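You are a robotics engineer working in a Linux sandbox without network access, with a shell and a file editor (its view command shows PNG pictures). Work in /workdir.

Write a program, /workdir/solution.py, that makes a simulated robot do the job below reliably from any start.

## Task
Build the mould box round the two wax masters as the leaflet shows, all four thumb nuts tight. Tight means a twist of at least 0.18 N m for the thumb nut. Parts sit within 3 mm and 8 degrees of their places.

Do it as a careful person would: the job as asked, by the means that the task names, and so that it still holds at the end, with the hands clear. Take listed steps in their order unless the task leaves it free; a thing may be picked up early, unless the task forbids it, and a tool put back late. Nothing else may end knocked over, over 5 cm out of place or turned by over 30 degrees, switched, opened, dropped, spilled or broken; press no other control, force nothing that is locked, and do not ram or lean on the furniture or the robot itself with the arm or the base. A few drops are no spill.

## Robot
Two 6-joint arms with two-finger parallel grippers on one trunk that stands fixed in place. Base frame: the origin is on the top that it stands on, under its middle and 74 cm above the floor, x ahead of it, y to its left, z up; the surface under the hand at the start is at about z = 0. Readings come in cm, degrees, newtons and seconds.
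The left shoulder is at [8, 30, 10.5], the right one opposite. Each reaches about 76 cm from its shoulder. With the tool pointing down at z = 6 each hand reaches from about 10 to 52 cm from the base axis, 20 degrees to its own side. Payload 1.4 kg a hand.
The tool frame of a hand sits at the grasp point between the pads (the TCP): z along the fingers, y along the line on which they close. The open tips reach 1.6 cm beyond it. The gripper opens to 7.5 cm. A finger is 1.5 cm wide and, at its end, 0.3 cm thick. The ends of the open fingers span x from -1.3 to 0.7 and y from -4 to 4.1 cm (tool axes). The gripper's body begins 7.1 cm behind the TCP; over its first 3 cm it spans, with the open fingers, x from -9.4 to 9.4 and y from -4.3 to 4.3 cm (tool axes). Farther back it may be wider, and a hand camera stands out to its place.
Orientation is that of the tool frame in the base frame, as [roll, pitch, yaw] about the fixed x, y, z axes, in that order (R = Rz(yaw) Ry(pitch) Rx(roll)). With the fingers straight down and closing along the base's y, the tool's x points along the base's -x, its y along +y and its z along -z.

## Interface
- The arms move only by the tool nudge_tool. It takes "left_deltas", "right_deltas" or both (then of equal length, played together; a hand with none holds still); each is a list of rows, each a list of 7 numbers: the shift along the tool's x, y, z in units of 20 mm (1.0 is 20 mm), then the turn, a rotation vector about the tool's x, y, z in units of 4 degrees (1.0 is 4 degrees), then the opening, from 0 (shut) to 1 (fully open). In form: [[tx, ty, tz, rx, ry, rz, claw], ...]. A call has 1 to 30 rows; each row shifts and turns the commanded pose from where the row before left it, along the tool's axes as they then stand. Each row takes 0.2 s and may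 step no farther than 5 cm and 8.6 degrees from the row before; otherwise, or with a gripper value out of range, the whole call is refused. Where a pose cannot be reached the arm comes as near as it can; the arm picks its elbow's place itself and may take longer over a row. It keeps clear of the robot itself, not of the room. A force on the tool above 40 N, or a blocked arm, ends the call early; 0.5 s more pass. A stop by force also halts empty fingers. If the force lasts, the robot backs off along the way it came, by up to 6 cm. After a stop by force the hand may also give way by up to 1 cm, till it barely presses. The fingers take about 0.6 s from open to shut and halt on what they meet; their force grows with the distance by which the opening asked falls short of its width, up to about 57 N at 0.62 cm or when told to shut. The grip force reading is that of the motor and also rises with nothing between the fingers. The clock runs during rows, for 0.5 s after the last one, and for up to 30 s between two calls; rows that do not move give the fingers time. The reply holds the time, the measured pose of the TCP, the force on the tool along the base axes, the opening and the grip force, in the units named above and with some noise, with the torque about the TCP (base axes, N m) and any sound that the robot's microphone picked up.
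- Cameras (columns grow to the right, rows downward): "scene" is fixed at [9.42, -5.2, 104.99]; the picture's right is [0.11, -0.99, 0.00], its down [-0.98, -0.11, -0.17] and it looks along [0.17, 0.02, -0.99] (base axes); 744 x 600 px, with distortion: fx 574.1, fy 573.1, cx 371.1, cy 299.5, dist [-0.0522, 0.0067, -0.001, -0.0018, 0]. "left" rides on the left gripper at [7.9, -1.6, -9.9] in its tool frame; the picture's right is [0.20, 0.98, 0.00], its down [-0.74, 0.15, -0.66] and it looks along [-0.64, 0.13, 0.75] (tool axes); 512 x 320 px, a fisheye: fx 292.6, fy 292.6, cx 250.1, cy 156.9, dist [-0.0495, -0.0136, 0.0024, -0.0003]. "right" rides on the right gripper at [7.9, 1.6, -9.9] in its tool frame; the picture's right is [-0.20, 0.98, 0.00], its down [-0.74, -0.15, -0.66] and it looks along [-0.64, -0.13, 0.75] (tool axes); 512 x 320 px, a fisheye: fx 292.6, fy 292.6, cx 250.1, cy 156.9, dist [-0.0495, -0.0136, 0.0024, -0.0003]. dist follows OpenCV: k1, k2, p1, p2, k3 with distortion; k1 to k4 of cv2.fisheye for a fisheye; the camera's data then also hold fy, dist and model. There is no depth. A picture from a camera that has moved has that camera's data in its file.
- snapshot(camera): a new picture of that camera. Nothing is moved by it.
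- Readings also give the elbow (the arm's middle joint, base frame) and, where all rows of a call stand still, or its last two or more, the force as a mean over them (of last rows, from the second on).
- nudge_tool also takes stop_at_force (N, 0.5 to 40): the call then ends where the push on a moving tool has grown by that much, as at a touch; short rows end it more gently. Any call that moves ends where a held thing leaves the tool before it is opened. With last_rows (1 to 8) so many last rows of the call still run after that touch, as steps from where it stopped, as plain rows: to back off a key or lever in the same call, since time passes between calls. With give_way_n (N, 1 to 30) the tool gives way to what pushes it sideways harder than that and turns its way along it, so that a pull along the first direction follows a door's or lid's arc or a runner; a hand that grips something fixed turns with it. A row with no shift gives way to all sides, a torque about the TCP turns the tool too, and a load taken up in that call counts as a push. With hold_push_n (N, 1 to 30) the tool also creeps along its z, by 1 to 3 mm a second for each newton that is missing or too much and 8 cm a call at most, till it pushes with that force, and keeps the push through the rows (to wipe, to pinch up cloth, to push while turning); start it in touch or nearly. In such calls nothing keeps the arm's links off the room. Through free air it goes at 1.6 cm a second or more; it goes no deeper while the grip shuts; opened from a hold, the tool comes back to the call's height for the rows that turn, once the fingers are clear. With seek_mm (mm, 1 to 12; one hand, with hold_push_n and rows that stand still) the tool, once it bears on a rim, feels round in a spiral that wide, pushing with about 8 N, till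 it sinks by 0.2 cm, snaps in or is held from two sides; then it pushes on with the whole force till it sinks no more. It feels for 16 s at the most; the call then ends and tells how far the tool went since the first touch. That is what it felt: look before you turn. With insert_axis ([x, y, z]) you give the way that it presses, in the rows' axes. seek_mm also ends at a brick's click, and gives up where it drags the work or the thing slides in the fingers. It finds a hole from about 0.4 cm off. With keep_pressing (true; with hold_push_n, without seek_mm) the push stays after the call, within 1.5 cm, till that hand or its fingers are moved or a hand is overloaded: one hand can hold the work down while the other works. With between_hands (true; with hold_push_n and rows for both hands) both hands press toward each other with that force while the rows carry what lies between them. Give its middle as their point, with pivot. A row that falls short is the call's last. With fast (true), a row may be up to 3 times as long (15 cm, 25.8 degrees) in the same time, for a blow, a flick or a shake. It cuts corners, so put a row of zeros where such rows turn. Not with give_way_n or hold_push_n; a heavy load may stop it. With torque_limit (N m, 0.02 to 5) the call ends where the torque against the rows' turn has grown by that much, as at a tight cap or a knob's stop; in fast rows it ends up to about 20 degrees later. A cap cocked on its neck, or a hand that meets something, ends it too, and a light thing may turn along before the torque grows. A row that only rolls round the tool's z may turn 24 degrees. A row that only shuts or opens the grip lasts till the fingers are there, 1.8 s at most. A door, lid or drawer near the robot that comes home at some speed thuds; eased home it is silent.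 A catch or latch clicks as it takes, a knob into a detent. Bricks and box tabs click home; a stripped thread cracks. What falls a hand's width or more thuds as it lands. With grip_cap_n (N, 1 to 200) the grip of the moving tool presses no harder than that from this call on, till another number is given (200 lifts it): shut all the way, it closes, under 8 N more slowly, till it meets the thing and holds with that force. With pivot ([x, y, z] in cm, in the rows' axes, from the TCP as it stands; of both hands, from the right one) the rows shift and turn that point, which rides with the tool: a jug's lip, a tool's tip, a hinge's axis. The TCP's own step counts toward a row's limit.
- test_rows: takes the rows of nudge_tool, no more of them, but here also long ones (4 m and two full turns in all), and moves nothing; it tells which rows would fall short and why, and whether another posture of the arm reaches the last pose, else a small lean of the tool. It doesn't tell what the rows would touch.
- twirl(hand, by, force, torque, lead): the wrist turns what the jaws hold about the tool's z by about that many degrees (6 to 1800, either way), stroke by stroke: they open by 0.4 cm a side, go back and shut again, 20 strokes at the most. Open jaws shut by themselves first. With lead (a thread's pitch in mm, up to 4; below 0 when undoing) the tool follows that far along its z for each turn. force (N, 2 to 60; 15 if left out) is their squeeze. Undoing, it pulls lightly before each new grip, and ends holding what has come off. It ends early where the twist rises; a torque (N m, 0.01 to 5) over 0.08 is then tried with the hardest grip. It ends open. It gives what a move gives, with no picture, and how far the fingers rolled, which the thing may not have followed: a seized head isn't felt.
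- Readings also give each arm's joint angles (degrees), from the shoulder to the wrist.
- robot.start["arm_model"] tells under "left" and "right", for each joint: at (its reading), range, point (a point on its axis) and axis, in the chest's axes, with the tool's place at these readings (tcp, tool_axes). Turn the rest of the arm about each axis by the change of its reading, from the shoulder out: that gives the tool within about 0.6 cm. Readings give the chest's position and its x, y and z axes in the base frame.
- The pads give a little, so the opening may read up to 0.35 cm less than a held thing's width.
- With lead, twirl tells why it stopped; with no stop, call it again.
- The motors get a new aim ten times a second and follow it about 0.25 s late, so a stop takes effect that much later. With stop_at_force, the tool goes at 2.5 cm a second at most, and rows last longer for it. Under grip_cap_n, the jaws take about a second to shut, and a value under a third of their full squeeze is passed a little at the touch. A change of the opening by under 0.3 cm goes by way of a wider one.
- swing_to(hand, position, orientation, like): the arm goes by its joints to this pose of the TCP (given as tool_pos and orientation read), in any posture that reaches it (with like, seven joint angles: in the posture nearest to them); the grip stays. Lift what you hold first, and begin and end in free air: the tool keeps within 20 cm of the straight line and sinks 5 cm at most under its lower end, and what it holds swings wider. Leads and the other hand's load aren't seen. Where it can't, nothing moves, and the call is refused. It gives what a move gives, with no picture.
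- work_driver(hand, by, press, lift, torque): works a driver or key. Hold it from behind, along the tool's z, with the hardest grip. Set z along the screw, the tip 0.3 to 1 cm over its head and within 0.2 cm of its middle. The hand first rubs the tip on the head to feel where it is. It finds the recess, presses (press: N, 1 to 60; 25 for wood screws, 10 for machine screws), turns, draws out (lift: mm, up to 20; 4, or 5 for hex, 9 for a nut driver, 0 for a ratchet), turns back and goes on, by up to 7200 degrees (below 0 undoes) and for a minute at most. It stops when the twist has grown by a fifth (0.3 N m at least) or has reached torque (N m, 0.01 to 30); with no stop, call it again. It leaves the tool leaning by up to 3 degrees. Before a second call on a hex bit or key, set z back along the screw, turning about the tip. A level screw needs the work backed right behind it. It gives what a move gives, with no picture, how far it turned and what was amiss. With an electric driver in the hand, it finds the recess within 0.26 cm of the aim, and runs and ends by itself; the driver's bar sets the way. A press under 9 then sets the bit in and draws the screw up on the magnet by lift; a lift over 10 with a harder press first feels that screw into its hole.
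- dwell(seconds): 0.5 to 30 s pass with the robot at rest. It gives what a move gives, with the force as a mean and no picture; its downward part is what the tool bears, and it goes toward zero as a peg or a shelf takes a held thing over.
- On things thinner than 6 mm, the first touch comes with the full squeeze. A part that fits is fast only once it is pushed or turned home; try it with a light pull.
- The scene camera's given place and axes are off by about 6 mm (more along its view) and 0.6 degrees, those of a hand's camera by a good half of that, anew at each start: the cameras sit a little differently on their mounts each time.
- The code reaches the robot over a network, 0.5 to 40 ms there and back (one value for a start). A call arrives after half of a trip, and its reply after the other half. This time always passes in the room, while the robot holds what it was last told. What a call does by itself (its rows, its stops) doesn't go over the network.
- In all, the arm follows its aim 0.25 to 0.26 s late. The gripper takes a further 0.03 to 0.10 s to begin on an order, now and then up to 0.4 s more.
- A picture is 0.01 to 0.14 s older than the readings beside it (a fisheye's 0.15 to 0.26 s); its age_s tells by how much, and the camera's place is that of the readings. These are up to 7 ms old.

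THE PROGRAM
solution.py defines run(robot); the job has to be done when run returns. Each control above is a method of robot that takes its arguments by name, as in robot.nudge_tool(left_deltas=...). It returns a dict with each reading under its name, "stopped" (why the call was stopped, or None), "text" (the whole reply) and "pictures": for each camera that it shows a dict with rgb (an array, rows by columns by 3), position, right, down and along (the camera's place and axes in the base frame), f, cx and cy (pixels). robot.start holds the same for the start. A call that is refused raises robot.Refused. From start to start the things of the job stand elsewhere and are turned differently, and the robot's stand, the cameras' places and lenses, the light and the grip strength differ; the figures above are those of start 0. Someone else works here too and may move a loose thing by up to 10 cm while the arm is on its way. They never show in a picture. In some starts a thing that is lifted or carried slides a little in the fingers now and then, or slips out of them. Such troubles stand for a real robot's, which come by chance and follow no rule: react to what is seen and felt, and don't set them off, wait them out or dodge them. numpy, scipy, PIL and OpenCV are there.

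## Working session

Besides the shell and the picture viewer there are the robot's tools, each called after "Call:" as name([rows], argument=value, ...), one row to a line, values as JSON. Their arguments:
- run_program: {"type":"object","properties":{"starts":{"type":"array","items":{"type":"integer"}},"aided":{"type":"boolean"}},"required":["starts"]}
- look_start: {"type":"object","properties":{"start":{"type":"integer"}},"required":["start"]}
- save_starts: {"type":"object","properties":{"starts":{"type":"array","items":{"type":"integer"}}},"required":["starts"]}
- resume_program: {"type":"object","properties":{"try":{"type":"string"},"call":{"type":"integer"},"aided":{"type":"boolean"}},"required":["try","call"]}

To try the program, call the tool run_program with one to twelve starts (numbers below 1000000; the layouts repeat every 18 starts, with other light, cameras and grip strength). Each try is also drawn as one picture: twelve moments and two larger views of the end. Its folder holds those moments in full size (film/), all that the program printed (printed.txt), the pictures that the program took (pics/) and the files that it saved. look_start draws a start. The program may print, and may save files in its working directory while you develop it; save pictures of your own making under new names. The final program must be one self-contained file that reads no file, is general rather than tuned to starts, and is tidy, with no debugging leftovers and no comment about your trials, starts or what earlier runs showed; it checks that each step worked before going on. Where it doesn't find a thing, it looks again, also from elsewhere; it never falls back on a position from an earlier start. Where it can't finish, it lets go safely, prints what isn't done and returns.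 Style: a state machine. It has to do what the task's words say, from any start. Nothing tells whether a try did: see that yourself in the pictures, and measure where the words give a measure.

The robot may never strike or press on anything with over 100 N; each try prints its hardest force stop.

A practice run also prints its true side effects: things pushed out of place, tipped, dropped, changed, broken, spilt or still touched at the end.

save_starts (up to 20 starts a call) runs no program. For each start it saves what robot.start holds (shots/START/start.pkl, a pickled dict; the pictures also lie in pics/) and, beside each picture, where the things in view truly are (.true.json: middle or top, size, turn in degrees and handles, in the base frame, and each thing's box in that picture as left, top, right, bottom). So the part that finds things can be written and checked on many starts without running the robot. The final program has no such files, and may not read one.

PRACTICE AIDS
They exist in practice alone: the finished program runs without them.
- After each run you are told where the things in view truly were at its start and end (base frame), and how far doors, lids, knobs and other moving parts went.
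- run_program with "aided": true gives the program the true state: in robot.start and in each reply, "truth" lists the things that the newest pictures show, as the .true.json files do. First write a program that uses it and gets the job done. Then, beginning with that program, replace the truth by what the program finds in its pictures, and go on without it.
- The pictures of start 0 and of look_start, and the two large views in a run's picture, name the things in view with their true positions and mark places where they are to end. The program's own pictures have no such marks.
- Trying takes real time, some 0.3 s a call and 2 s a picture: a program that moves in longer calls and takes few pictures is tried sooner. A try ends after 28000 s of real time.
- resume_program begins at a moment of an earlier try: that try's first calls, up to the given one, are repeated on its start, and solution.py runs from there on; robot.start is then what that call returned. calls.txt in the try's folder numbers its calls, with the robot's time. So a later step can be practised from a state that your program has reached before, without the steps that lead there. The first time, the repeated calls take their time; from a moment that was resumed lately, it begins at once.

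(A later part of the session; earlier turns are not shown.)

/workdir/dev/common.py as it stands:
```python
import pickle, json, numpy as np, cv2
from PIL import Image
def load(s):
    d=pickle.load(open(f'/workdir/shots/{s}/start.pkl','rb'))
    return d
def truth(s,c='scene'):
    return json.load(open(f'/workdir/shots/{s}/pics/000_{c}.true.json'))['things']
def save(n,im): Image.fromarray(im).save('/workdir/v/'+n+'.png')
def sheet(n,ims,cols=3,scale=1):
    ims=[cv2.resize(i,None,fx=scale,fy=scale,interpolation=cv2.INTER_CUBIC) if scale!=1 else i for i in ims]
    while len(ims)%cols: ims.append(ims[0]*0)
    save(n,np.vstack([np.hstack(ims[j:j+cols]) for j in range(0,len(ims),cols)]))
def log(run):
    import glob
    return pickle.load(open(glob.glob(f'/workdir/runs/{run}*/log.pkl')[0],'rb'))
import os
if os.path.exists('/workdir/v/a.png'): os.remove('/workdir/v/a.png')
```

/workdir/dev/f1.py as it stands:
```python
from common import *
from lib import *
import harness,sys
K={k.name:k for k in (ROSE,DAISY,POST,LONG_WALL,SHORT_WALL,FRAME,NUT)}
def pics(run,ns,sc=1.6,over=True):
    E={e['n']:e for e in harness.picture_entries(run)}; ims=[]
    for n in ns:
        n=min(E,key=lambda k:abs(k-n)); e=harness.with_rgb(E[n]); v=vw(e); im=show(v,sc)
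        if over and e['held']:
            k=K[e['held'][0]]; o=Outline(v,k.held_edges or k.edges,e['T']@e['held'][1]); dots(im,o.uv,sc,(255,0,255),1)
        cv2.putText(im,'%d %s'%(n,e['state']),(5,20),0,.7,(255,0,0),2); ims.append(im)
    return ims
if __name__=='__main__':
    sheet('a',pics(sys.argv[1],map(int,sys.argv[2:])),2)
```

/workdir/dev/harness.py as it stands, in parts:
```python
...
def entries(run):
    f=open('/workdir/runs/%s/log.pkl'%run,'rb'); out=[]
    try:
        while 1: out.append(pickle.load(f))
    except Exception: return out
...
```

```bash
cd /workdir/dev; python3 f1.py 024_start1 275 281 291 292; python3 -c "
import harness
E=harness.entries('024_start1')
print(E[280]['r']['truth'][:2])
for e in E:
    if 262<=e['n']<=295:
        print(e['n'],e['state'],e['call'],[ (t['name'][:5],t.get('middle'),t.get('turn')) for t in e['r'].get('truth',[]) if 'long' in t['name']], e['r']['text'].split('\n')[-1][:80])
"
```

```text
[{'name': 'red master rose', 'centre': [32.5, -12.9, 2.9], 'size': [3.7, 3.6, 2.6], 'yaw': 27.0, 'tilt': 0, 'foot_top_z': [1.6, 4.2]}, {'name': 'yellow master daisy', 'centre': [32.5, -18.1, 2.7], 'size': [3.8, 3.7, 2.2], 'yaw': -128.0, 'tilt': 0, 'foot_top_z': [1.6, 3.8]}]
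262 inspect nudge_tool [('long ', None, None), ('long ', None, None)] chest axes: [[1.0, 0.0, 0.0], [0.0, 1.0, 0.0], [0.0, 0.0, 1.0]]
263 inspect snapshot [('long ', None, None), ('long ', None, None)] taken
264 approach nudge_tool [('long ', None, None), ('long ', None, None)] chest axes: [[1.0, 0.0, 0.0], [0.0, 1.0, 0.0], [0.0, 0.0, 1.0]]
265 approach nudge_tool [('long ', None, None), ('long ', None, None)] chest axes: [[1.0, 0.0, 0.0], [0.0, 1.0, 0.0], [0.0, 0.0, 1.0]]
266 approach nudge_tool [('long ', None, None), ('long ', None, None)] chest axes: [[1.0, 0.0, 0.0], [0.0, 1.0, 0.0], [0.0, 0.0, 1.0]]
267 approach snapshot [('long ', None, None), ('long ', None, None)] taken
268 grip nudge_tool [('long ', None, None), ('long ', None, None)] chest axes: [[1.0, 0.0, 0.0], [0.0, 1.0, 0.0], [0.0, 0.0, 1.0]]
269 grip snapshot [('long ', None, None), ('long ', None, None)] taken
270 grip nudge_tool [('long ', None, None), ('long ', None, None)] chest axes: [[1.0, 0.0, 0.0], [0.0, 1.0, 0.0], [0.0, 0.0, 1.0]]
271 lift nudge_tool [('long ', None, None), ('long ', None, None)] chest axes: [[1.0, 0.0, 0.0], [0.0, 1.0, 0.0], [0.0, 0.0, 1.0]]
272 lift snapshot [('long ', None, None), ('long ', None, None)] taken
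273 carry nudge_tool [('long ', None, None), ('long ', None, None)] chest axes: [[1.0, 0.0, 0.0], [0.0, 1.0, 0.0], [0.0, 0.0, 1.0]]
274 carry nudge_tool [('long ', None, None), ('long ', None, None)] chest axes: [[1.0, 0.0, 0.0], [0.0, 1.0, 0.0], [0.0, 0.0, 1.0]]
275 carry snapshot [('long ', None, None), ('long ', None, None)] taken
276 tilt_in nudge_tool [('long ', None, None), ('long ', None, None)] chest axes: [[1.0, 0.0, 0.0], [0.0, 1.0, 0.0], [0.0, 0.0, 1.0]]
277 tilt_in nudge_tool [('long ', None, None), ('long ', None, None)] chest axes: [[1.0, 0.0, 0.0], [0.0, 1.0, 0.0], [0.0, 0.0, 1.0]]
278 tilt_in nudge_tool [('long ', None, None), ('long ', None, None)] chest axes: [[1.0, 0.0, 0.0], [0.0, 1.0, 0.0], [0.0, 0.0, 1.0]]
279 tilt_in nudge_tool [('long ', None, None), ('long ', None, None)] chest axes: [[1.0, 0.0, 0.0], [0.0, 1.0, 0.0], [0.0, 0.0, 1.0]]
280 tilt_in nudge_tool [('long ', None, None), ('long ', None, None)] chest axes: [[1.0, 0.0, 0.0], [0.0, 1.0, 0.0], [0.0, 0.0, 1.0]]
281 tilt_in snapshot [('long ', None, None), ('long ', None, None)] taken
282 tilt_in nudge_tool [('long ', None, None), ('long ', None, None)] chest axes: [[1.0, 0.0, 0.0], [0.0, 1.0, 0.0], [0.0, 0.0, 1.0]]
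283 tilt_in nudge_tool [('long ', None, None), ('long ', None, None)] chest axes: [[1.0, 0.0, 0.0], [0.0, 1.0, 0.0], [0.0, 0.0, 1.0]]
284 tilt_in nudge_tool [('long ', None, None), ('long ', None, None)] chest axes: [[1.0, 0.0, 0.0], [0.0, 1.0, 0.0], [0.0, 0.0, 1.0]]
285 tilt_in nudge_tool [('long ', None, None), ('long ', None, None)] chest axes: [[1.0, 0.0, 0.0001], [0.0, 1.0, 0.0], [-0.0001, 0.0, 1.0]]
286 tilt_in nudge_tool [('long ', None, None), ('long ', None, None)] chest axes: [[1.0, 0.0, 0.0002], [0.0, 1.0, -0.0002], [-0.0002, 0.0002, 1.0]]
287 tilt_in nudge_tool [('long ', None, None), ('long ', None, None)] chest axes: [[1.0, 0.0, 0.0002], [0.0, 1.0, -0.0001], [-0.0002, 0.0001, 1.0]]
288 release nudge_tool [('long ', None, None), ('long ', None, None)] chest axes: [[1.0, 0.0, 0.0], [0.0, 1.0, 0.0], [0.0, 0.0, 1.0]]
289 release nudge_tool [('long ', None, None), ('long ', None, None)] chest axes: [[1.0, 0.0, 0.0], [0.0, 1.0, 0.0], [0.0, 0.0, 1.0]]
290 inspect nudge_tool [('long ', None, None), ('long ', None, None)] chest axes: [[1.0, 0.0, 0.0], [0.0, 1.0, 0.0], [0.0, 0.0, 1.0]]
291 inspect snapshot [('long ', None, None), ('long ', None, None)] taken
292 recover snapshot [('long ', None, None), ('long ', None, None)] taken
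293 recover nudge_tool [('long ', None, None), ('long ', None, None)] chest axes: [[1.0, 0.0, 0.0], [0.0, 1.0, 0.0], [0.0, 0.0, 1.0]]
294 search nudge_tool [('long ', None, None), ('long ', None, None)] chest axes: [[1.0, 0.0, 0.0], [0.0, 1.0, 0.0], [0.0, 0.0, 1.0]]
295 search nudge_tool [('long ', None, None), ('long ', None, None)] chest axes: [[1.0, 0.0, 0.0], [0.0, 1.0, 0.0], [0.0, 0.0, 1.0]]
```

View /workdir/v/a.png

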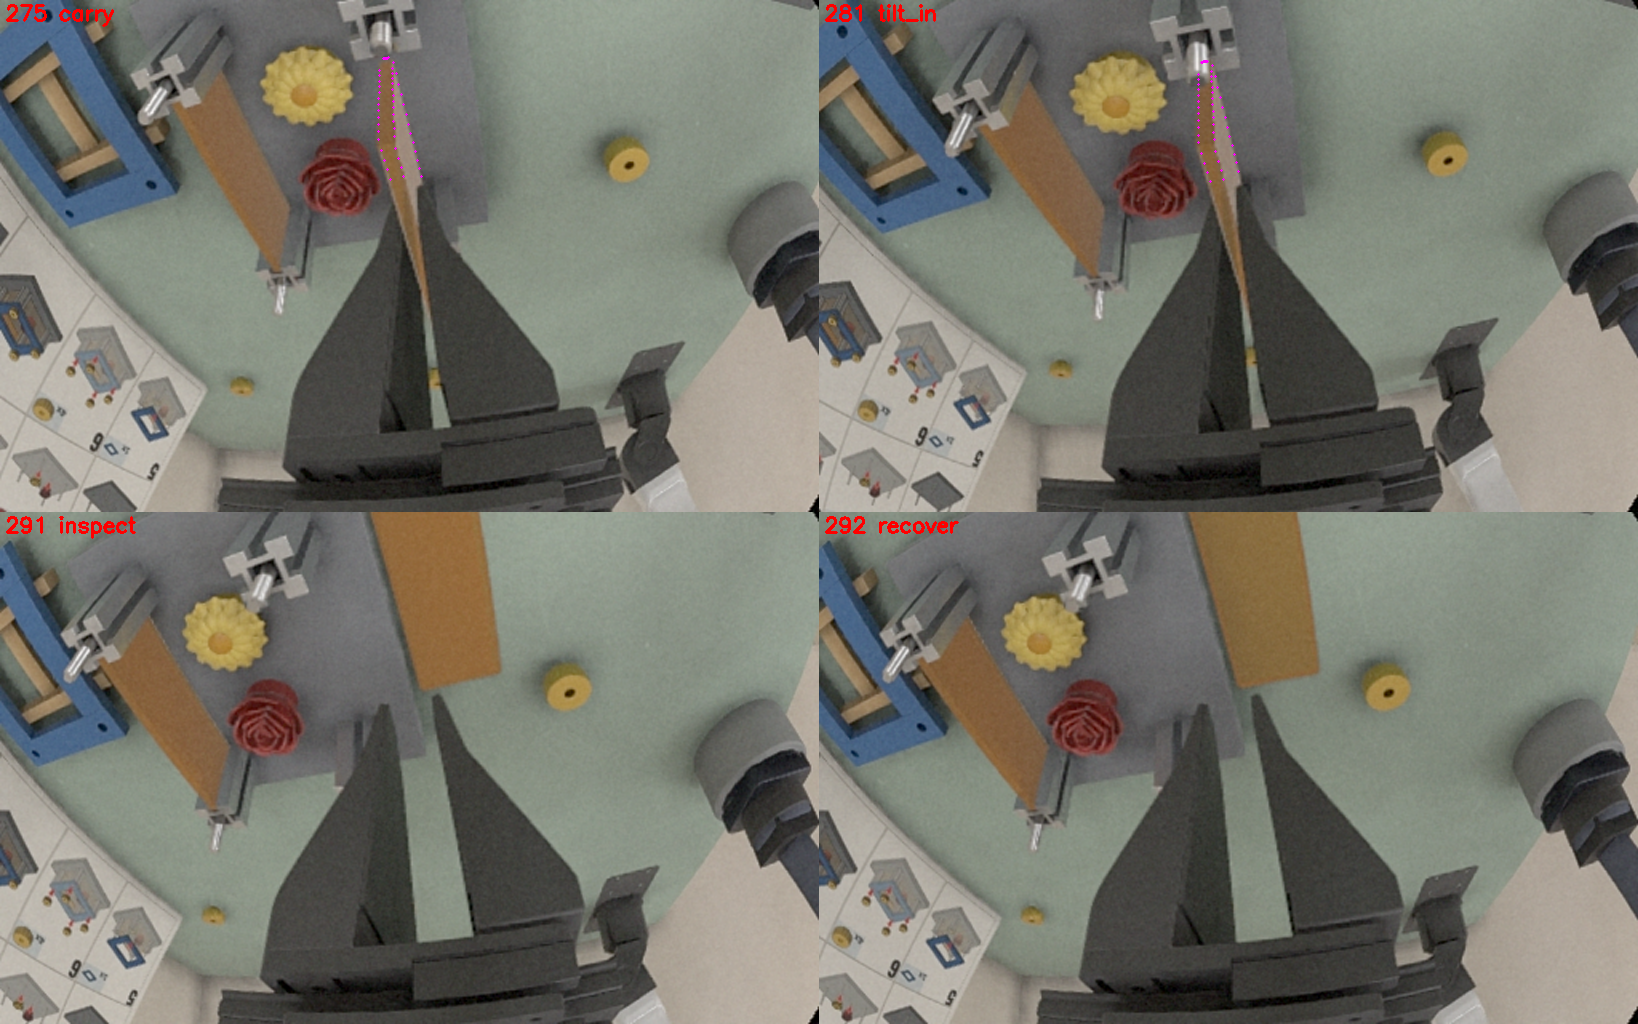

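```bash
cd /workdir/dev; cat > tr.py <<'E'
import harness,sys,numpy as np
np.set_printoptions(precision=2,suppress=True,linewidth=200)
run,a,b,name=sys.argv[1],int(sys.argv[2]),int(sys.argv[3]),sys.argv[4]
last=None
for e in harness.entries(run):
    if a<=e['n']<=b:
        s=[(t['centre'],t['yaw'],t['tilt']) for t in e['r'].get('truth',[]) if name in t['name']]
        new=[x for x in s if last is None or x not in last]; last=s
        h=[k for k in ('left','right') if k+'_deltas' in e['args']] or [e['args'].get('camera')]
        h=h[0]; r=e['r']
        print(e['n'],e['state'],e['call'][:4],h,new,r.get(h+'_tool_pos',''),r.get(h+'_ft_force',''),r.get(h+'_finger_gap',''))
E
python3 tr.py 024_start1 268 292 long; grep -h -B1 -A2 "corner" /workdir/runs/024*/trace.txt | grep -E "corner" -A1 | grep -v "^--" | cut -c1-100 | paste - - | awk '{$1="";print}' | cut -c1-150
```

```text
268 grip nudg right [([34.9, -47.3, 3.0], -114.0, 0), ([36.5, -15.5, 3.8], 90.0, 0)] [35.74, -45.65, 4.8] [-0.6, 0.3, 0.6] 1.99
269 grip snap right []   
270 grip nudg right [] [35.73, -45.65, 4.62] [-0.6, -1.0, 0.2] 0.32
271 lift nudg right [([35.1, -46.8, 9.4], -114.0, 0)] [35.99, -44.97, 10.95] [0.7, -0.2, -0.4] 0.32
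272 lift snap right []   
273 carry nudg right [([37.5, -13.3, 22.5], 78.0, 23)] [36.74, -15.19, 23.11] [1.5, 0.1, -0.4] 0.32
274 carry nudg right [([28.5, -15.6, 9.5], 90.0, 1)] [28.44, -17.43, 10.98] [-0.2, 0.4, 0.9] 0.32
275 carry snap right []   
276 tilt_in nudg right [([28.4, -15.8, 9.4], 90.0, 5)] [28.42, -17.82, 10.71] [0.3, 0.6, 0.2] 0.32
277 tilt_in nudg right [([28.5, -15.9, 9.5], 90.0, 6)] [28.5, -17.89, 10.73] [-0.6, -0.1, 0.2] 0.32
278 tilt_in nudg right [([28.5, -15.9, 9.3], 90.0, 6)] [28.44, -17.84, 10.56] [-0.2, 0.0, -0.7] 0.32
279 tilt_in nudg right [([28.4, -15.9, 8.8], 90.0, 6)] [28.39, -17.82, 10.09] [0.4, -0.1, 0.7] 0.32
280 tilt_in nudg right [] [28.38, -17.82, 10.08] [0.0, 0.0, 3.4] 0.32
281 tilt_in snap right []   
282 tilt_in nudg right [([28.4, -16.0, 8.8], 90.0, 6)] [28.43, -18.03, 10.09] [0.6, 1.8, 5.0] 0.32
283 tilt_in nudg right [([28.4, -15.9, 8.6], 90.0, 3)] [28.42, -17.85, 9.93] [-0.1, -0.9, 2.5] 0.32
284 tilt_in nudg right [([28.5, -15.8, 8.3], 90.0, 0)] [28.48, -17.72, 9.78] [-1.3, -0.8, 3.4] 0.32
285 tilt_in nudg right [] [28.43, -17.6, 9.71] [-1.4, -0.4, 7.1] 0.32
286 tilt_in nudg right [([28.5, -15.5, 6.6], 90.0, 19)] [28.55, -17.03, 8.03] [-2.4, 1.3, 24.0] 0.32
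287 tilt_in nudg right [([28.6, -15.5, 6.6], 90.0, 19)] [28.55, -17.03, 7.9] [-3.2, 0.6, 20.0] 0.32
288 release nudg right [([28.3, -15.6, 6.5], 89.0, 21)] [28.17, -17.63, 5.11] [-0.5, 0.7, 0.8] 1.29
289 release nudg right [] [28.18, -17.57, 10.35] [0.5, -0.3, 0.0] 1.29
290 inspect nudg right [([23.0, -16.0, 0.2], 91.0, 90)] [24.83, -17.52, 10.45] [0.8, -0.7, -0.4] 1.29
291 inspect snap right []   
292 recover snap right []   
 corner [-0.07 -0.01 4.1 ] 258 at [-0.01 0.03 3.3 ] lean 0.5 [-1.1, 0.7, -0.3] gap 0.32
 corner [-0.12 -0.05 4.23] 285 at [ 0.02 -0.04 4.13] lean 0.6 [-1.4, -0.4, 7.1] gap 0.32
 corner [-0.12 -0.01 4. ] 412 at [ 0.04 -0.04 3.06] lean 0.8 [-0.5, -1.2, 0.4] gap 0.32
 corner [-0.15 -0.05 4.19] 439 at [ 0.02 -0.02 3.32] lean 0.4 [-0.5, -0.4, -0.2] gap 0.32
 corner [-0.07 -0.08 4.14] 265 at [0.03 0.07 3.4 ] lean 0.5 [-0.4, 0.4, -1.2] gap 0.33
 corner [-0.07 0.1 4.18] 298 at [-0.02 0.03 3.25] lean 0.4 [0.2, 0.4, -0.7] gap 0.33
 corner [-0.05 0. 3.89] 330 at [0.02 0.02 3.37] lean 0.7 [-1.2, 0.2, -0.8] gap 0.33
 corner [-0.18 0.03 4.06] 359 at [ 0.09 -0.02 3.5 ] lean 0.5 [-0.2, -1.4, 0.2] gap 0.33
 corner [ 0.1 -0.01 3.98] 247 at [0.02 0.18 3.37] lean 0.3 [1.0, -0.5, 0.2] gap 0.33
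 corner [0.12 0.06 4.13] 275 at [0.05 0.03 3.47] lean 0.2 [0.5, -0.6, 0.0] gap 0.3
 corner [0.12 0.03 3.98] 306 at [ 0.08 -0.03 3.23] lean 0.8 [-0.7, -1.1, 0.8] gap 0.3
 corner [0.06 0.03 4.12] 336 at [-0.14 0.12 3.28] lean 0.8 [-0.1, -0.1, -0.9] gap 0.3
 corner [ 0.17 -0.03 4.21] 249 at [-0.02 0.07 3.27] lean 0.6 [-0.7, -0.6, -0.2] gap 0.3
 corner [ 0.17 -0.03 4.14] 279 at [-0.02 0.03 3.58] lean 0.2 [-0.3, -0.2, 0.3] gap 0.3
 corner [ 0.15 -0.02 3.83] 308 at [0.09 0.04 3.57] lean 0.5 [-2.8, -1.6, -1.0] gap 0.3
 corner [-0.1 -0.01 4.07] 341 at [ 0.13 -0.03 3.28] lean 0.7 [-0.1, -0.5, 0.3] gap 0.3
 corner [-0.11 0.04 3.91] 250 at [0.08 0.05 3.44] lean 0.6 [-0.1, -0.1, 0.5] gap 0.31
 corner [-0.2 0.11 4.18] 281 at [0.1 0.15 3.82] lean 0.2 [0.0, -0.3, -0.3] gap 0.34
 corner [-0.12 -0.03 4.13] 310 at [-0.16 0.16 3.53] lean 0.4 [-0.7, -0.4, -0.3] gap 0.31
 corner [-0.08 -0.04 4.01] 340 at [-0.08 0.07 3.29] lean 0.6 [-0.5, -0.7, -1.5] gap 0.34
 corner [-0.08 0.03 4.36] 273 at [ 0.04 -0.01 4.32] lean 0.3 [-0.2, -0.8, 5.6] gap 0.32
 corner [0.02 0.02 4.34] 291 at [ 0.07 -0.08 4.32] lean 0.6 [-2.2, -1.3, 6.5] gap 0.32
 corner [-0.16 -0.02 3.98] 304 at [-0.01 0.11 3.43] lean 0.4 [0.5, 0.1, 0.3] gap 0.32
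 corner [-0.07 0.01 3.95] 331 at [ 0.05 -0.06 3.09] lean 0.4 [-0.4, -0.6, -0.3] gap 0.32
 corner [-0.11 0.01 3.96] 359 at [-0.13 0.01 3.32] lean 0.4 [0.3, 0.1, 0.1] gap 0.32
 corner [ 0.13 -0.02 3.96] 391 at [-0.06 0.14 3.05] lean 0.3 [1.3, 0.3, -0.2] gap 0.32
 corner [-0.1 -0.01 3.99] 260 at [0.02 0.04 3.51] lean 0.3 [-0.3, -0.8, -0.1] gap 0.33
 corner [-0.15 0.04 4.26] 293 at [0. 0.05 3.69] lean 0.4 [-0.2, -0.8, 0.1] gap 0.33
 corner [-0.13 -0.02 4.03] 320 at [0.05 0.13 3.55] lean 0.5 [-0.4, -0.2, -0.2] gap 0.33
 corner [-0.11 -0.04 4.09] 356 at [-0.13 0.09 3.55] lean 0.6 [0.0, -0.8, -0.3] gap 0.33
 corner [0.06 0.02 4.25] 248 at [ 0.11 -0.17 4.25] lean 0.4 [-0.7, -0.3, 4.2] gap 0.33
 corner [ 0. -0.07 4.09] 262 at [ 0.03 -0.02 3.08] lean 0.7 [-0.1, -1.2, 0.7] gap 0.33
 corner [ 0.16 -0.03 4.04] 294 at [ 0.14 -0.07 3.27] lean 0.4 [0.8, 0.6, 0.5] gap 0.33
 corner [-0.05 -0. 4.09] 324 at [ 0.01 -0.1 3.12] lean 0.7 [-1.6, -2.6, -0.6] gap 0.33
 corner [0.04 0.02 4.15] 357 at [-0.01 0.09 3.45] lean 0.3 [-0.4, -2.3, -0.7] gap 0.33
```

```bash
cd /workdir/runs; awk '$1>=400 && $1<=430' 024_start6/trace.txt | cut -c1-150; cd ../dev;  python3 tr.py 024_start6 405 432 nut | cut -c1-200
```

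```text
400 sight 0.83 share 0.11 [-0.    0.    0.01]
400   in hand 0.94 share 0.55 [ 0.13  0.01 -0.07] [ 0.   -0.04  0.  ] gap 2.44
400   in hand 0.96 share 0.55 [ 0.21  0.02 -0.18] [-0.03  0.2   0.01] gap 2.44
401    at [-0.02  0.01  0.98] lean 0.2 [0.2, 0.3, 0.2] gap 2.44
404    at [ 0.1  -0.    0.09] lean 0.1 [-0.3, 0.2, -0.2] gap 2.44
405    at [ 0.08  0.01 -0.05] lean 0.0 [-0.5, 0.1, 3.9] gap 2.44
406    at [ 0.03  0.07 -0.19] lean 0.4 [-1.6, -1.8, 0.7] gap 2.44
406    twist 0.0
407    at [-0.03 -0.06  0.13] lean 0.3 [-2.0, -0.7, -7.1] gap 2.42
411 RETRY
413 sight 0.79 share 0.14 [ 0.04  0.02 -0.02]
413   in hand 0.08 share 0.52 [-0.05 -0.02 -0.04] [ 0.03 -0.01 -0.01] gap 2.4
413   in hand 0.98 share 0.58 [0.3  0.03 0.35] [0.04 0.4  0.01] gap 2.4
413 SLID
418   >> stopped in row 2 (right hand): the held thing left the tool; the commanded pose is now the measured one
418    at [0.05 0.22 2.28] lean 2.1 [-1.2, -2.0, -1.9] gap 0.86
421    at [-0.03  0.08  1.  ] lean 0.0 [0.1, 0.4, 3.0] gap 0.0
422    at [-0.02  0.08  0.98] lean 0.0 [-0.3, 0.8, 7.2] gap 0.0
423 RETRY
425 sight 0.86 share 0.11 [-0.08 -0.01  0.02]
425 TROUBLE the nut has left the fingers
425 == recover 646
428 == choose 649
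428 == search 649
405 slip_on nudg right [([28.5, -6.5, 8.3], -17.0, 0), ([41.6, 19.6, 0.8], -42.0, 0), ([52.8, 16.1, 0.8], 115.0, 0), ([51.7, 38.3, 0.8], -108.0, 0)] [27.93, -5.62, 9.67] [-0.5, 0.1, 3.9] 2.44
406 slip_on nudg right [([28.5, -6.5, 8.2], 103.0, 0)] [28.67, -5.94, 9.57] [-1.6, -1.8, 0.7] 2.44
407 slip_on nudg right [([28.5, -6.5, 8.2], 101.0, 0)] [28.56, -6.01, 9.88] [-2.0, -0.7, -7.1] 2.42
408 slip_on nudg right [([28.5, -6.5, 8.2], 96.0, 0)] [28.63, -6.07, 10.06] [-0.8, 1.5, -6.8] 2.4
409 slip_on nudg right [([28.5, -6.5, 8.2], -105.0, 0)] [27.95, -5.24, 9.95] [2.1, 1.3, -1.8] 2.4
410 slip_on nudg right [([28.5, -6.5, 8.3], -27.0, 0)] [27.86, -5.64, 10.23] [1.3, 0.2, -2.5] 2.4
411 slip_on snap right []   
412 slip_on nudg right [] [27.77, -5.66, 10.26] [1.4, -0.4, -8.1] 2.4
413 slip_on snap right []   
414 slip_on nudg right [] [27.74, -5.69, 10.29] [1.3, -1.1, -13.1] 2.4
415 slip_on nudg right [] [27.66, -5.7, 10.72] [0.8, -1.2, -12.3] 2.4
416 slip_on nudg right [] [27.65, -5.65, 10.77] [3.4, -0.9, -10.6] 2.38
417 slip_on nudg right [] [27.6, -5.62, 10.9] [2.8, -1.5, -10.5] 2.38
418 slip_on nudg right [] [27.59, -5.43, 12.5] [-1.2, -2.0, -1.9] 0.86
419 slip_on nudg right [] [27.59, -5.52, 12.07] [0.5, -0.3, -0.9] 0.0
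420 slip_on nudg right [] [27.61, -5.48, 11.49] [-0.3, -0.1, 0.3] 0.0
421 slip_on nudg right [] [27.61, -5.52, 11.17] [0.1, 0.4, 3.0] 0.0
422 slip_on nudg right [] [27.62, -5.52, 11.15] [-0.3, 0.8, 7.2] 0.0
423 slip_on snap right []   
424 slip_on nudg right [] [27.67, -5.59, 11.22] [0.1, 0.8, -0.4] 0.0
425 slip_on snap right []   
426 recover snap right []   
427 recover nudg right [] [27.78, -5.64, 11.26] [-0.4, -1.0, 0.4] 3.89
428 recover nudg right [] [27.91, -5.58, 14.48] [-0.4, -0.3, 0.5] 3.89
429 search nudg right [] [27.9, -5.59, 14.46] [-0.8, -0.3, -0.3] 7.5
430 search nudg right [] [28.9, -17.48, 15.32] [-0.6, 0.0, -0.1] 7.5
431 search snap right []   
432 search nudg right [] [28.74, -8.46, 15.54] [-0.3, -0.7, -1.1] 7.5
```

```bash
cd /workdir/runs; awk '$1>=690 && $1<=750' 024_start6/trace.txt | cut -c1-150; cd ../dev;  python3 tr.py 024_start6 696 745 nut | cut -c1-200 | grep -v "snap.*\[\]"
```

```text
690    nut 0.80 [-0.04 -0.01  0.07]
691 == choose 1226
691 task nut [51.77 16.09 -0.01] left cost 3.4 tilt 19 [-4.  -6.   7.7] sweep 160 seat
691 == approach 1226
695 locate 0.89 share 1.00 level 0.16 z 0.07 lean 0.0 [-0.07 -0.01  0.07]
695 == grip 1234
699 locate 0.76 share 1.00 level 0.16 z 0.00 lean 0.0 [ 0.01 -0.02 -0.07]
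700 gap 2.44 off [-0.03  0.01 -0.04]
700 == lift 1241
702   in hand 0.95 share 0.47 [ 0.1  -0.01 -0.05] [ 0.04 -0.16 -0.01] gap 2.44
702   in hand 0.96 share 0.47 [ 0.14 -0.02 -0.11] [ 0.05 -0.18 -0.02] gap 2.44
702 == carry 1244
704 sight 0.72 share 0.16 [-0.01 -0.01  0.  ]
704   in hand 0.63 share 0.47 [ 0.05  0.01 -0.  ] [-0.06 -0.09  0.02] gap 2.44
704   in hand 0.78 share 1.00 [1.63 0.05 3.03] [0.02 2.44 0.01] gap 2.44
704 SLID
704 == slip_on 1247
706 sight 0.72 share 0.25 [0.01 0.03 0.  ]
706   in hand 0.15 share 1.00 [-0.11 -0.07 -0.03] [ 0.46 -0.14 -0.21] gap 2.44
706   in hand 0.79 share 1.00 [ 0.63 -0.18  0.37] [ 0.94  2.53 -0.46] gap 2.44
706 SLID
711   >> left hand out of reach, approached as far as the arm can: row 1 (row 1: joint 4 at its end (1 is at the shoulder); short
711    at [-0.07  0.14  0.8 ] lean 0.2 [-0.6, 0.7, -0.9] gap 2.44
714    at [-0.06 -0.02  0.13] lean 0.2 [-1.0, 0.6, -2.7] gap 2.44
715    at [-0.1  -0.05 -0.66] lean 0.6 [-1.2, 3.3, -3.0] gap 2.44
716    at [ 0.03 -0.29 -0.32] lean 0.3 [-1.0, -0.4, -0.3] gap 2.42
716    twist -0.01
717    at [-0.03 -0.21  1.02] lean 0.4 [-1.8, 0.2, -0.2] gap 2.44
721 RETRY
723 sight 0.75 share 0.22 [-0.01  0.01 -0.  ]
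723   in hand 0.13 share 1.00 [-0.19 -0.08 -0.03] [ 0.46 -0.16 -0.26] gap 2.44
723   in hand 0.81 share 1.00 [ 0.64 -0.3   0.44] [ 1.45  2.18 -0.84] gap 2.44
723 SLID
724   >> left hand out of reach, approached as far as the arm can: row 1 (row 1: joint 4 at its end (1 is at the shoulder); short
724    at [-0.26 -0.19  0.13] lean 2.9 [0.7, 0.0, -0.3] gap 2.44
727   >> left hand out of reach, approached as far as the arm can: row 1 (row 1: joint 4 at its end (1 is at the shoulder); short
727    at [ 0.03  0.11 -0.09] lean 1.1 [0.1, 0.1, -0.4] gap 2.44
728    at [ 0.02  0.11 -0.66] lean 0.8 [0.2, -0.2, 0.0] gap 2.44
729    at [-0.08  0.05 -0.8 ] lean 0.6 [-0.7, 0.0, -1.2] gap 2.44
729    twist 0.0
730    at [-0.07  0.04  0.8 ] lean 0.8 [-0.6, 0.9, -1.0] gap 2.44
732   >> left hand out of reach, approached as far as the arm can: row 29 (row 29: joint 4 at its end (1 is at the shoulder); sho
732 TROUBLE out of reach
732 == recover 1292
733 == carry 1292
733 TROUBLE there is no free way
733 == recover 1292
734 == carry 1292
735 == set_down 1296
736   in hand 0.00 share 1.00 [-0. -0. -0.] [ 0. -0. -0.] gap 2.44
736   in hand 0.15 share 0.84 [ 1.21 -0.12  1.74] [ 0.06  1.76 -0.03] gap 2.44
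738    at [-0.24  0.32 -0.81] lean 0.8 [-1.1, 0.5, -0.8] gap 2.44
740 == choose 1302
740 task nut [51.49 16.47  0.  ] left cost 3.4 tilt 19 [-4.  -6.   7.7] sweep 160 seat
740 == approach 1302
743 locate 0.42 share 1.00 level 0.16 z 0.16 lean 0.0 [1.75 1.09 0.16]
743 TROUBLE the nut is not where it was
743 == recover 1310
745 == choose 1312
745 == search 1312
748 == choose 1316
748 == search 1316
750 == choose 1318
750 == search 1318
696 grip nudg left [([28.5, -6.5, 8.3], -27.0, 0), ([28.5, 5.5, 7.7], 15.0, 0), ([52.8, 16.1, 0.8], 115.0, 0), ([36.5, 5.5, 7.7], -91.0, 0)] [52.74, 15.5, 2.15] [-0.4, 0.7, 0.8] 4.44
697 grip nudg left [] [52.78, 15.7, 2.13] [-0.6, 0.8, -0.5] 4.44
698 grip nudg left [] [52.92, 15.63, 2.1] [-1.1, 0.8, 0.1] 4.44
700 grip nudg left [([52.7, 16.1, 0.8], 114.0, 0)] [53.0, 15.63, 2.11] [-0.9, -0.6, -0.7] 2.44
701 lift nudg left [([50.9, 16.2, 6.7], 114.0, 1)] [51.17, 15.7, 8.02] [-0.2, -0.3, -1.1] 2.44
703 carry nudg left [([28.6, -6.6, 12.0], 135.0, 1)] [28.34, -7.34, 13.65] [0.1, 0.3, -0.7] 2.44
705 slip_on nudg left [([28.9, -6.3, 12.4], 135.0, 3)] [28.54, -7.11, 14.14] [1.5, 0.1, -1.6] 2.44
707 slip_on nudg left [([28.9, -6.2, 13.4], 135.0, 5)] [28.57, -6.98, 15.05] [-1.2, 3.9, -2.1] 2.44
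708 slip_on nudg left [] [28.6, -6.99, 15.09] [-0.8, 1.3, -0.3] 2.44
709 slip_on nudg left [] [28.6, -6.99, 15.09] [-1.2, 1.1, -2.5] 2.44
710 slip_on nudg left [([28.9, -6.1, 13.2], 135.0, 5)] [28.49, -6.91, 14.89] [-0.5, 0.9, -0.9] 2.44
711 slip_on nudg left [([28.8, -6.1, 13.2], 135.0, 5)] [28.5, -6.92, 14.9] [-0.6, 0.7, -0.9] 2.44
712 slip_on nudg left [([28.8, -6.2, 13.1], 135.0, 5)] [28.48, -7.06, 14.78] [0.7, 0.1, -0.5] 2.44
713 slip_on nudg left [([28.9, -6.3, 12.7], 135.0, 5)] [28.64, -7.02, 14.41] [-2.1, 3.7, -1.2] 2.44
714 slip_on nudg left [([28.9, -6.3, 12.6], 135.0, 5)] [28.54, -7.13, 14.22] [-1.0, 0.6, -2.7] 2.44
715 slip_on nudg left [([28.9, -6.4, 11.7], 135.0, 5)] [28.5, -7.22, 13.43] [-1.2, 3.3, -3.0] 2.44
716 slip_on nudg left [([28.1, -7.2, 12.1], -26.0, 4)] [27.49, -7.82, 13.74] [-1.0, -0.4, -0.3] 2.42
717 slip_on nudg left [([28.0, -7.1, 13.5], -26.0, 4)] [27.43, -7.7, 15.06] [-1.8, 0.2, -0.2] 2.44
718 slip_on nudg left [([28.2, -7.3, 14.3], -25.0, 5)] [27.5, -7.97, 15.99] [-0.8, 0.1, -1.7] 2.44
719 slip_on nudg left [([28.9, -5.9, 14.4], 126.0, 5)] [28.68, -6.74, 16.05] [0.4, -1.1, 0.0] 2.44
720 slip_on nudg left [([28.9, -5.8, 14.1], 129.0, 5)] [28.67, -6.52, 15.77] [0.9, -0.2, -0.7] 2.44
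722 slip_on nudg left [([28.9, -6.0, 13.2], 135.0, 5)] [28.63, -6.84, 14.9] [1.0, -1.5, -0.2] 2.44
724 slip_on nudg left [] [28.62, -6.84, 14.9] [0.7, 0.0, -0.3] 2.44
725 slip_on nudg left [([28.8, -6.0, 13.1], 135.0, 6)] [28.52, -6.83, 14.76] [-0.6, 0.4, -0.2] 2.44
726 slip_on nudg left [([29.1, -5.9, 13.0], 135.0, 7)] [28.76, -6.7, 14.71] [0.2, 0.0, 0.4] 2.44
727 slip_on nudg left [] [28.76, -6.7, 14.71] [0.1, 0.1, -0.4] 2.44
728 slip_on nudg left [([29.1, -5.9, 12.4], 135.0, 7)] [28.75, -6.76, 14.13] [0.2, -0.2, 0.0] 2.44
729 slip_on nudg left [([27.9, -7.0, 12.4], -25.0, 8)] [27.33, -7.61, 14.0] [-0.7, 0.0, -1.2] 2.44
730 slip_on nudg left [([27.9, -7.0, 13.9], -25.0, 8)] [27.33, -7.56, 15.58] [-0.6, 0.9, -1.0] 2.44
731 slip_on nudg left [([28.0, -7.0, 14.6], -25.0, 7)] [27.31, -7.62, 16.31] [-1.6, 0.6, 0.0] 2.44
732 slip_on nudg left [([28.9, -6.5, 14.4], 122.0, 8)] [28.63, -7.35, 16.18] [-0.2, -0.9, -0.5] 2.44
735 carry nudg left [([53.2, 16.4, 11.5], 114.0, 7)] [53.4, 16.05, 12.95] [-1.6, 0.1, -0.7] 2.44
737 set_down nudg left [([53.2, 16.4, 5.9], 114.0, 7)] [53.39, 16.01, 7.38] [0.7, -0.3, -0.4] 2.44
738 set_down nudg left [([53.1, 16.5, 4.6], 114.0, 7)] [53.37, 16.08, 6.12] [-1.1, 0.5, -0.8] 2.44
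739 set_down nudg left [([55.4, 17.5, 0.8], 94.0, 180)] [53.42, 16.05, 6.12] [0.8, 0.2, 0.0] 3.43
740 set_down nudg left [] [53.44, 16.19, 12.54] [-1.3, -0.4, -1.6] 3.43
741 approach nudg left [] [53.45, 16.23, 12.45] [-0.9, 0.6, -0.2] 4.53
742 approach nudg left [] [50.57, 16.36, 7.87] [1.2, -0.7, -0.1] 4.53
745 recover nudg left [] [50.64, 16.63, 13.91] [-0.9, 0.3, -0.8] 4.53
```

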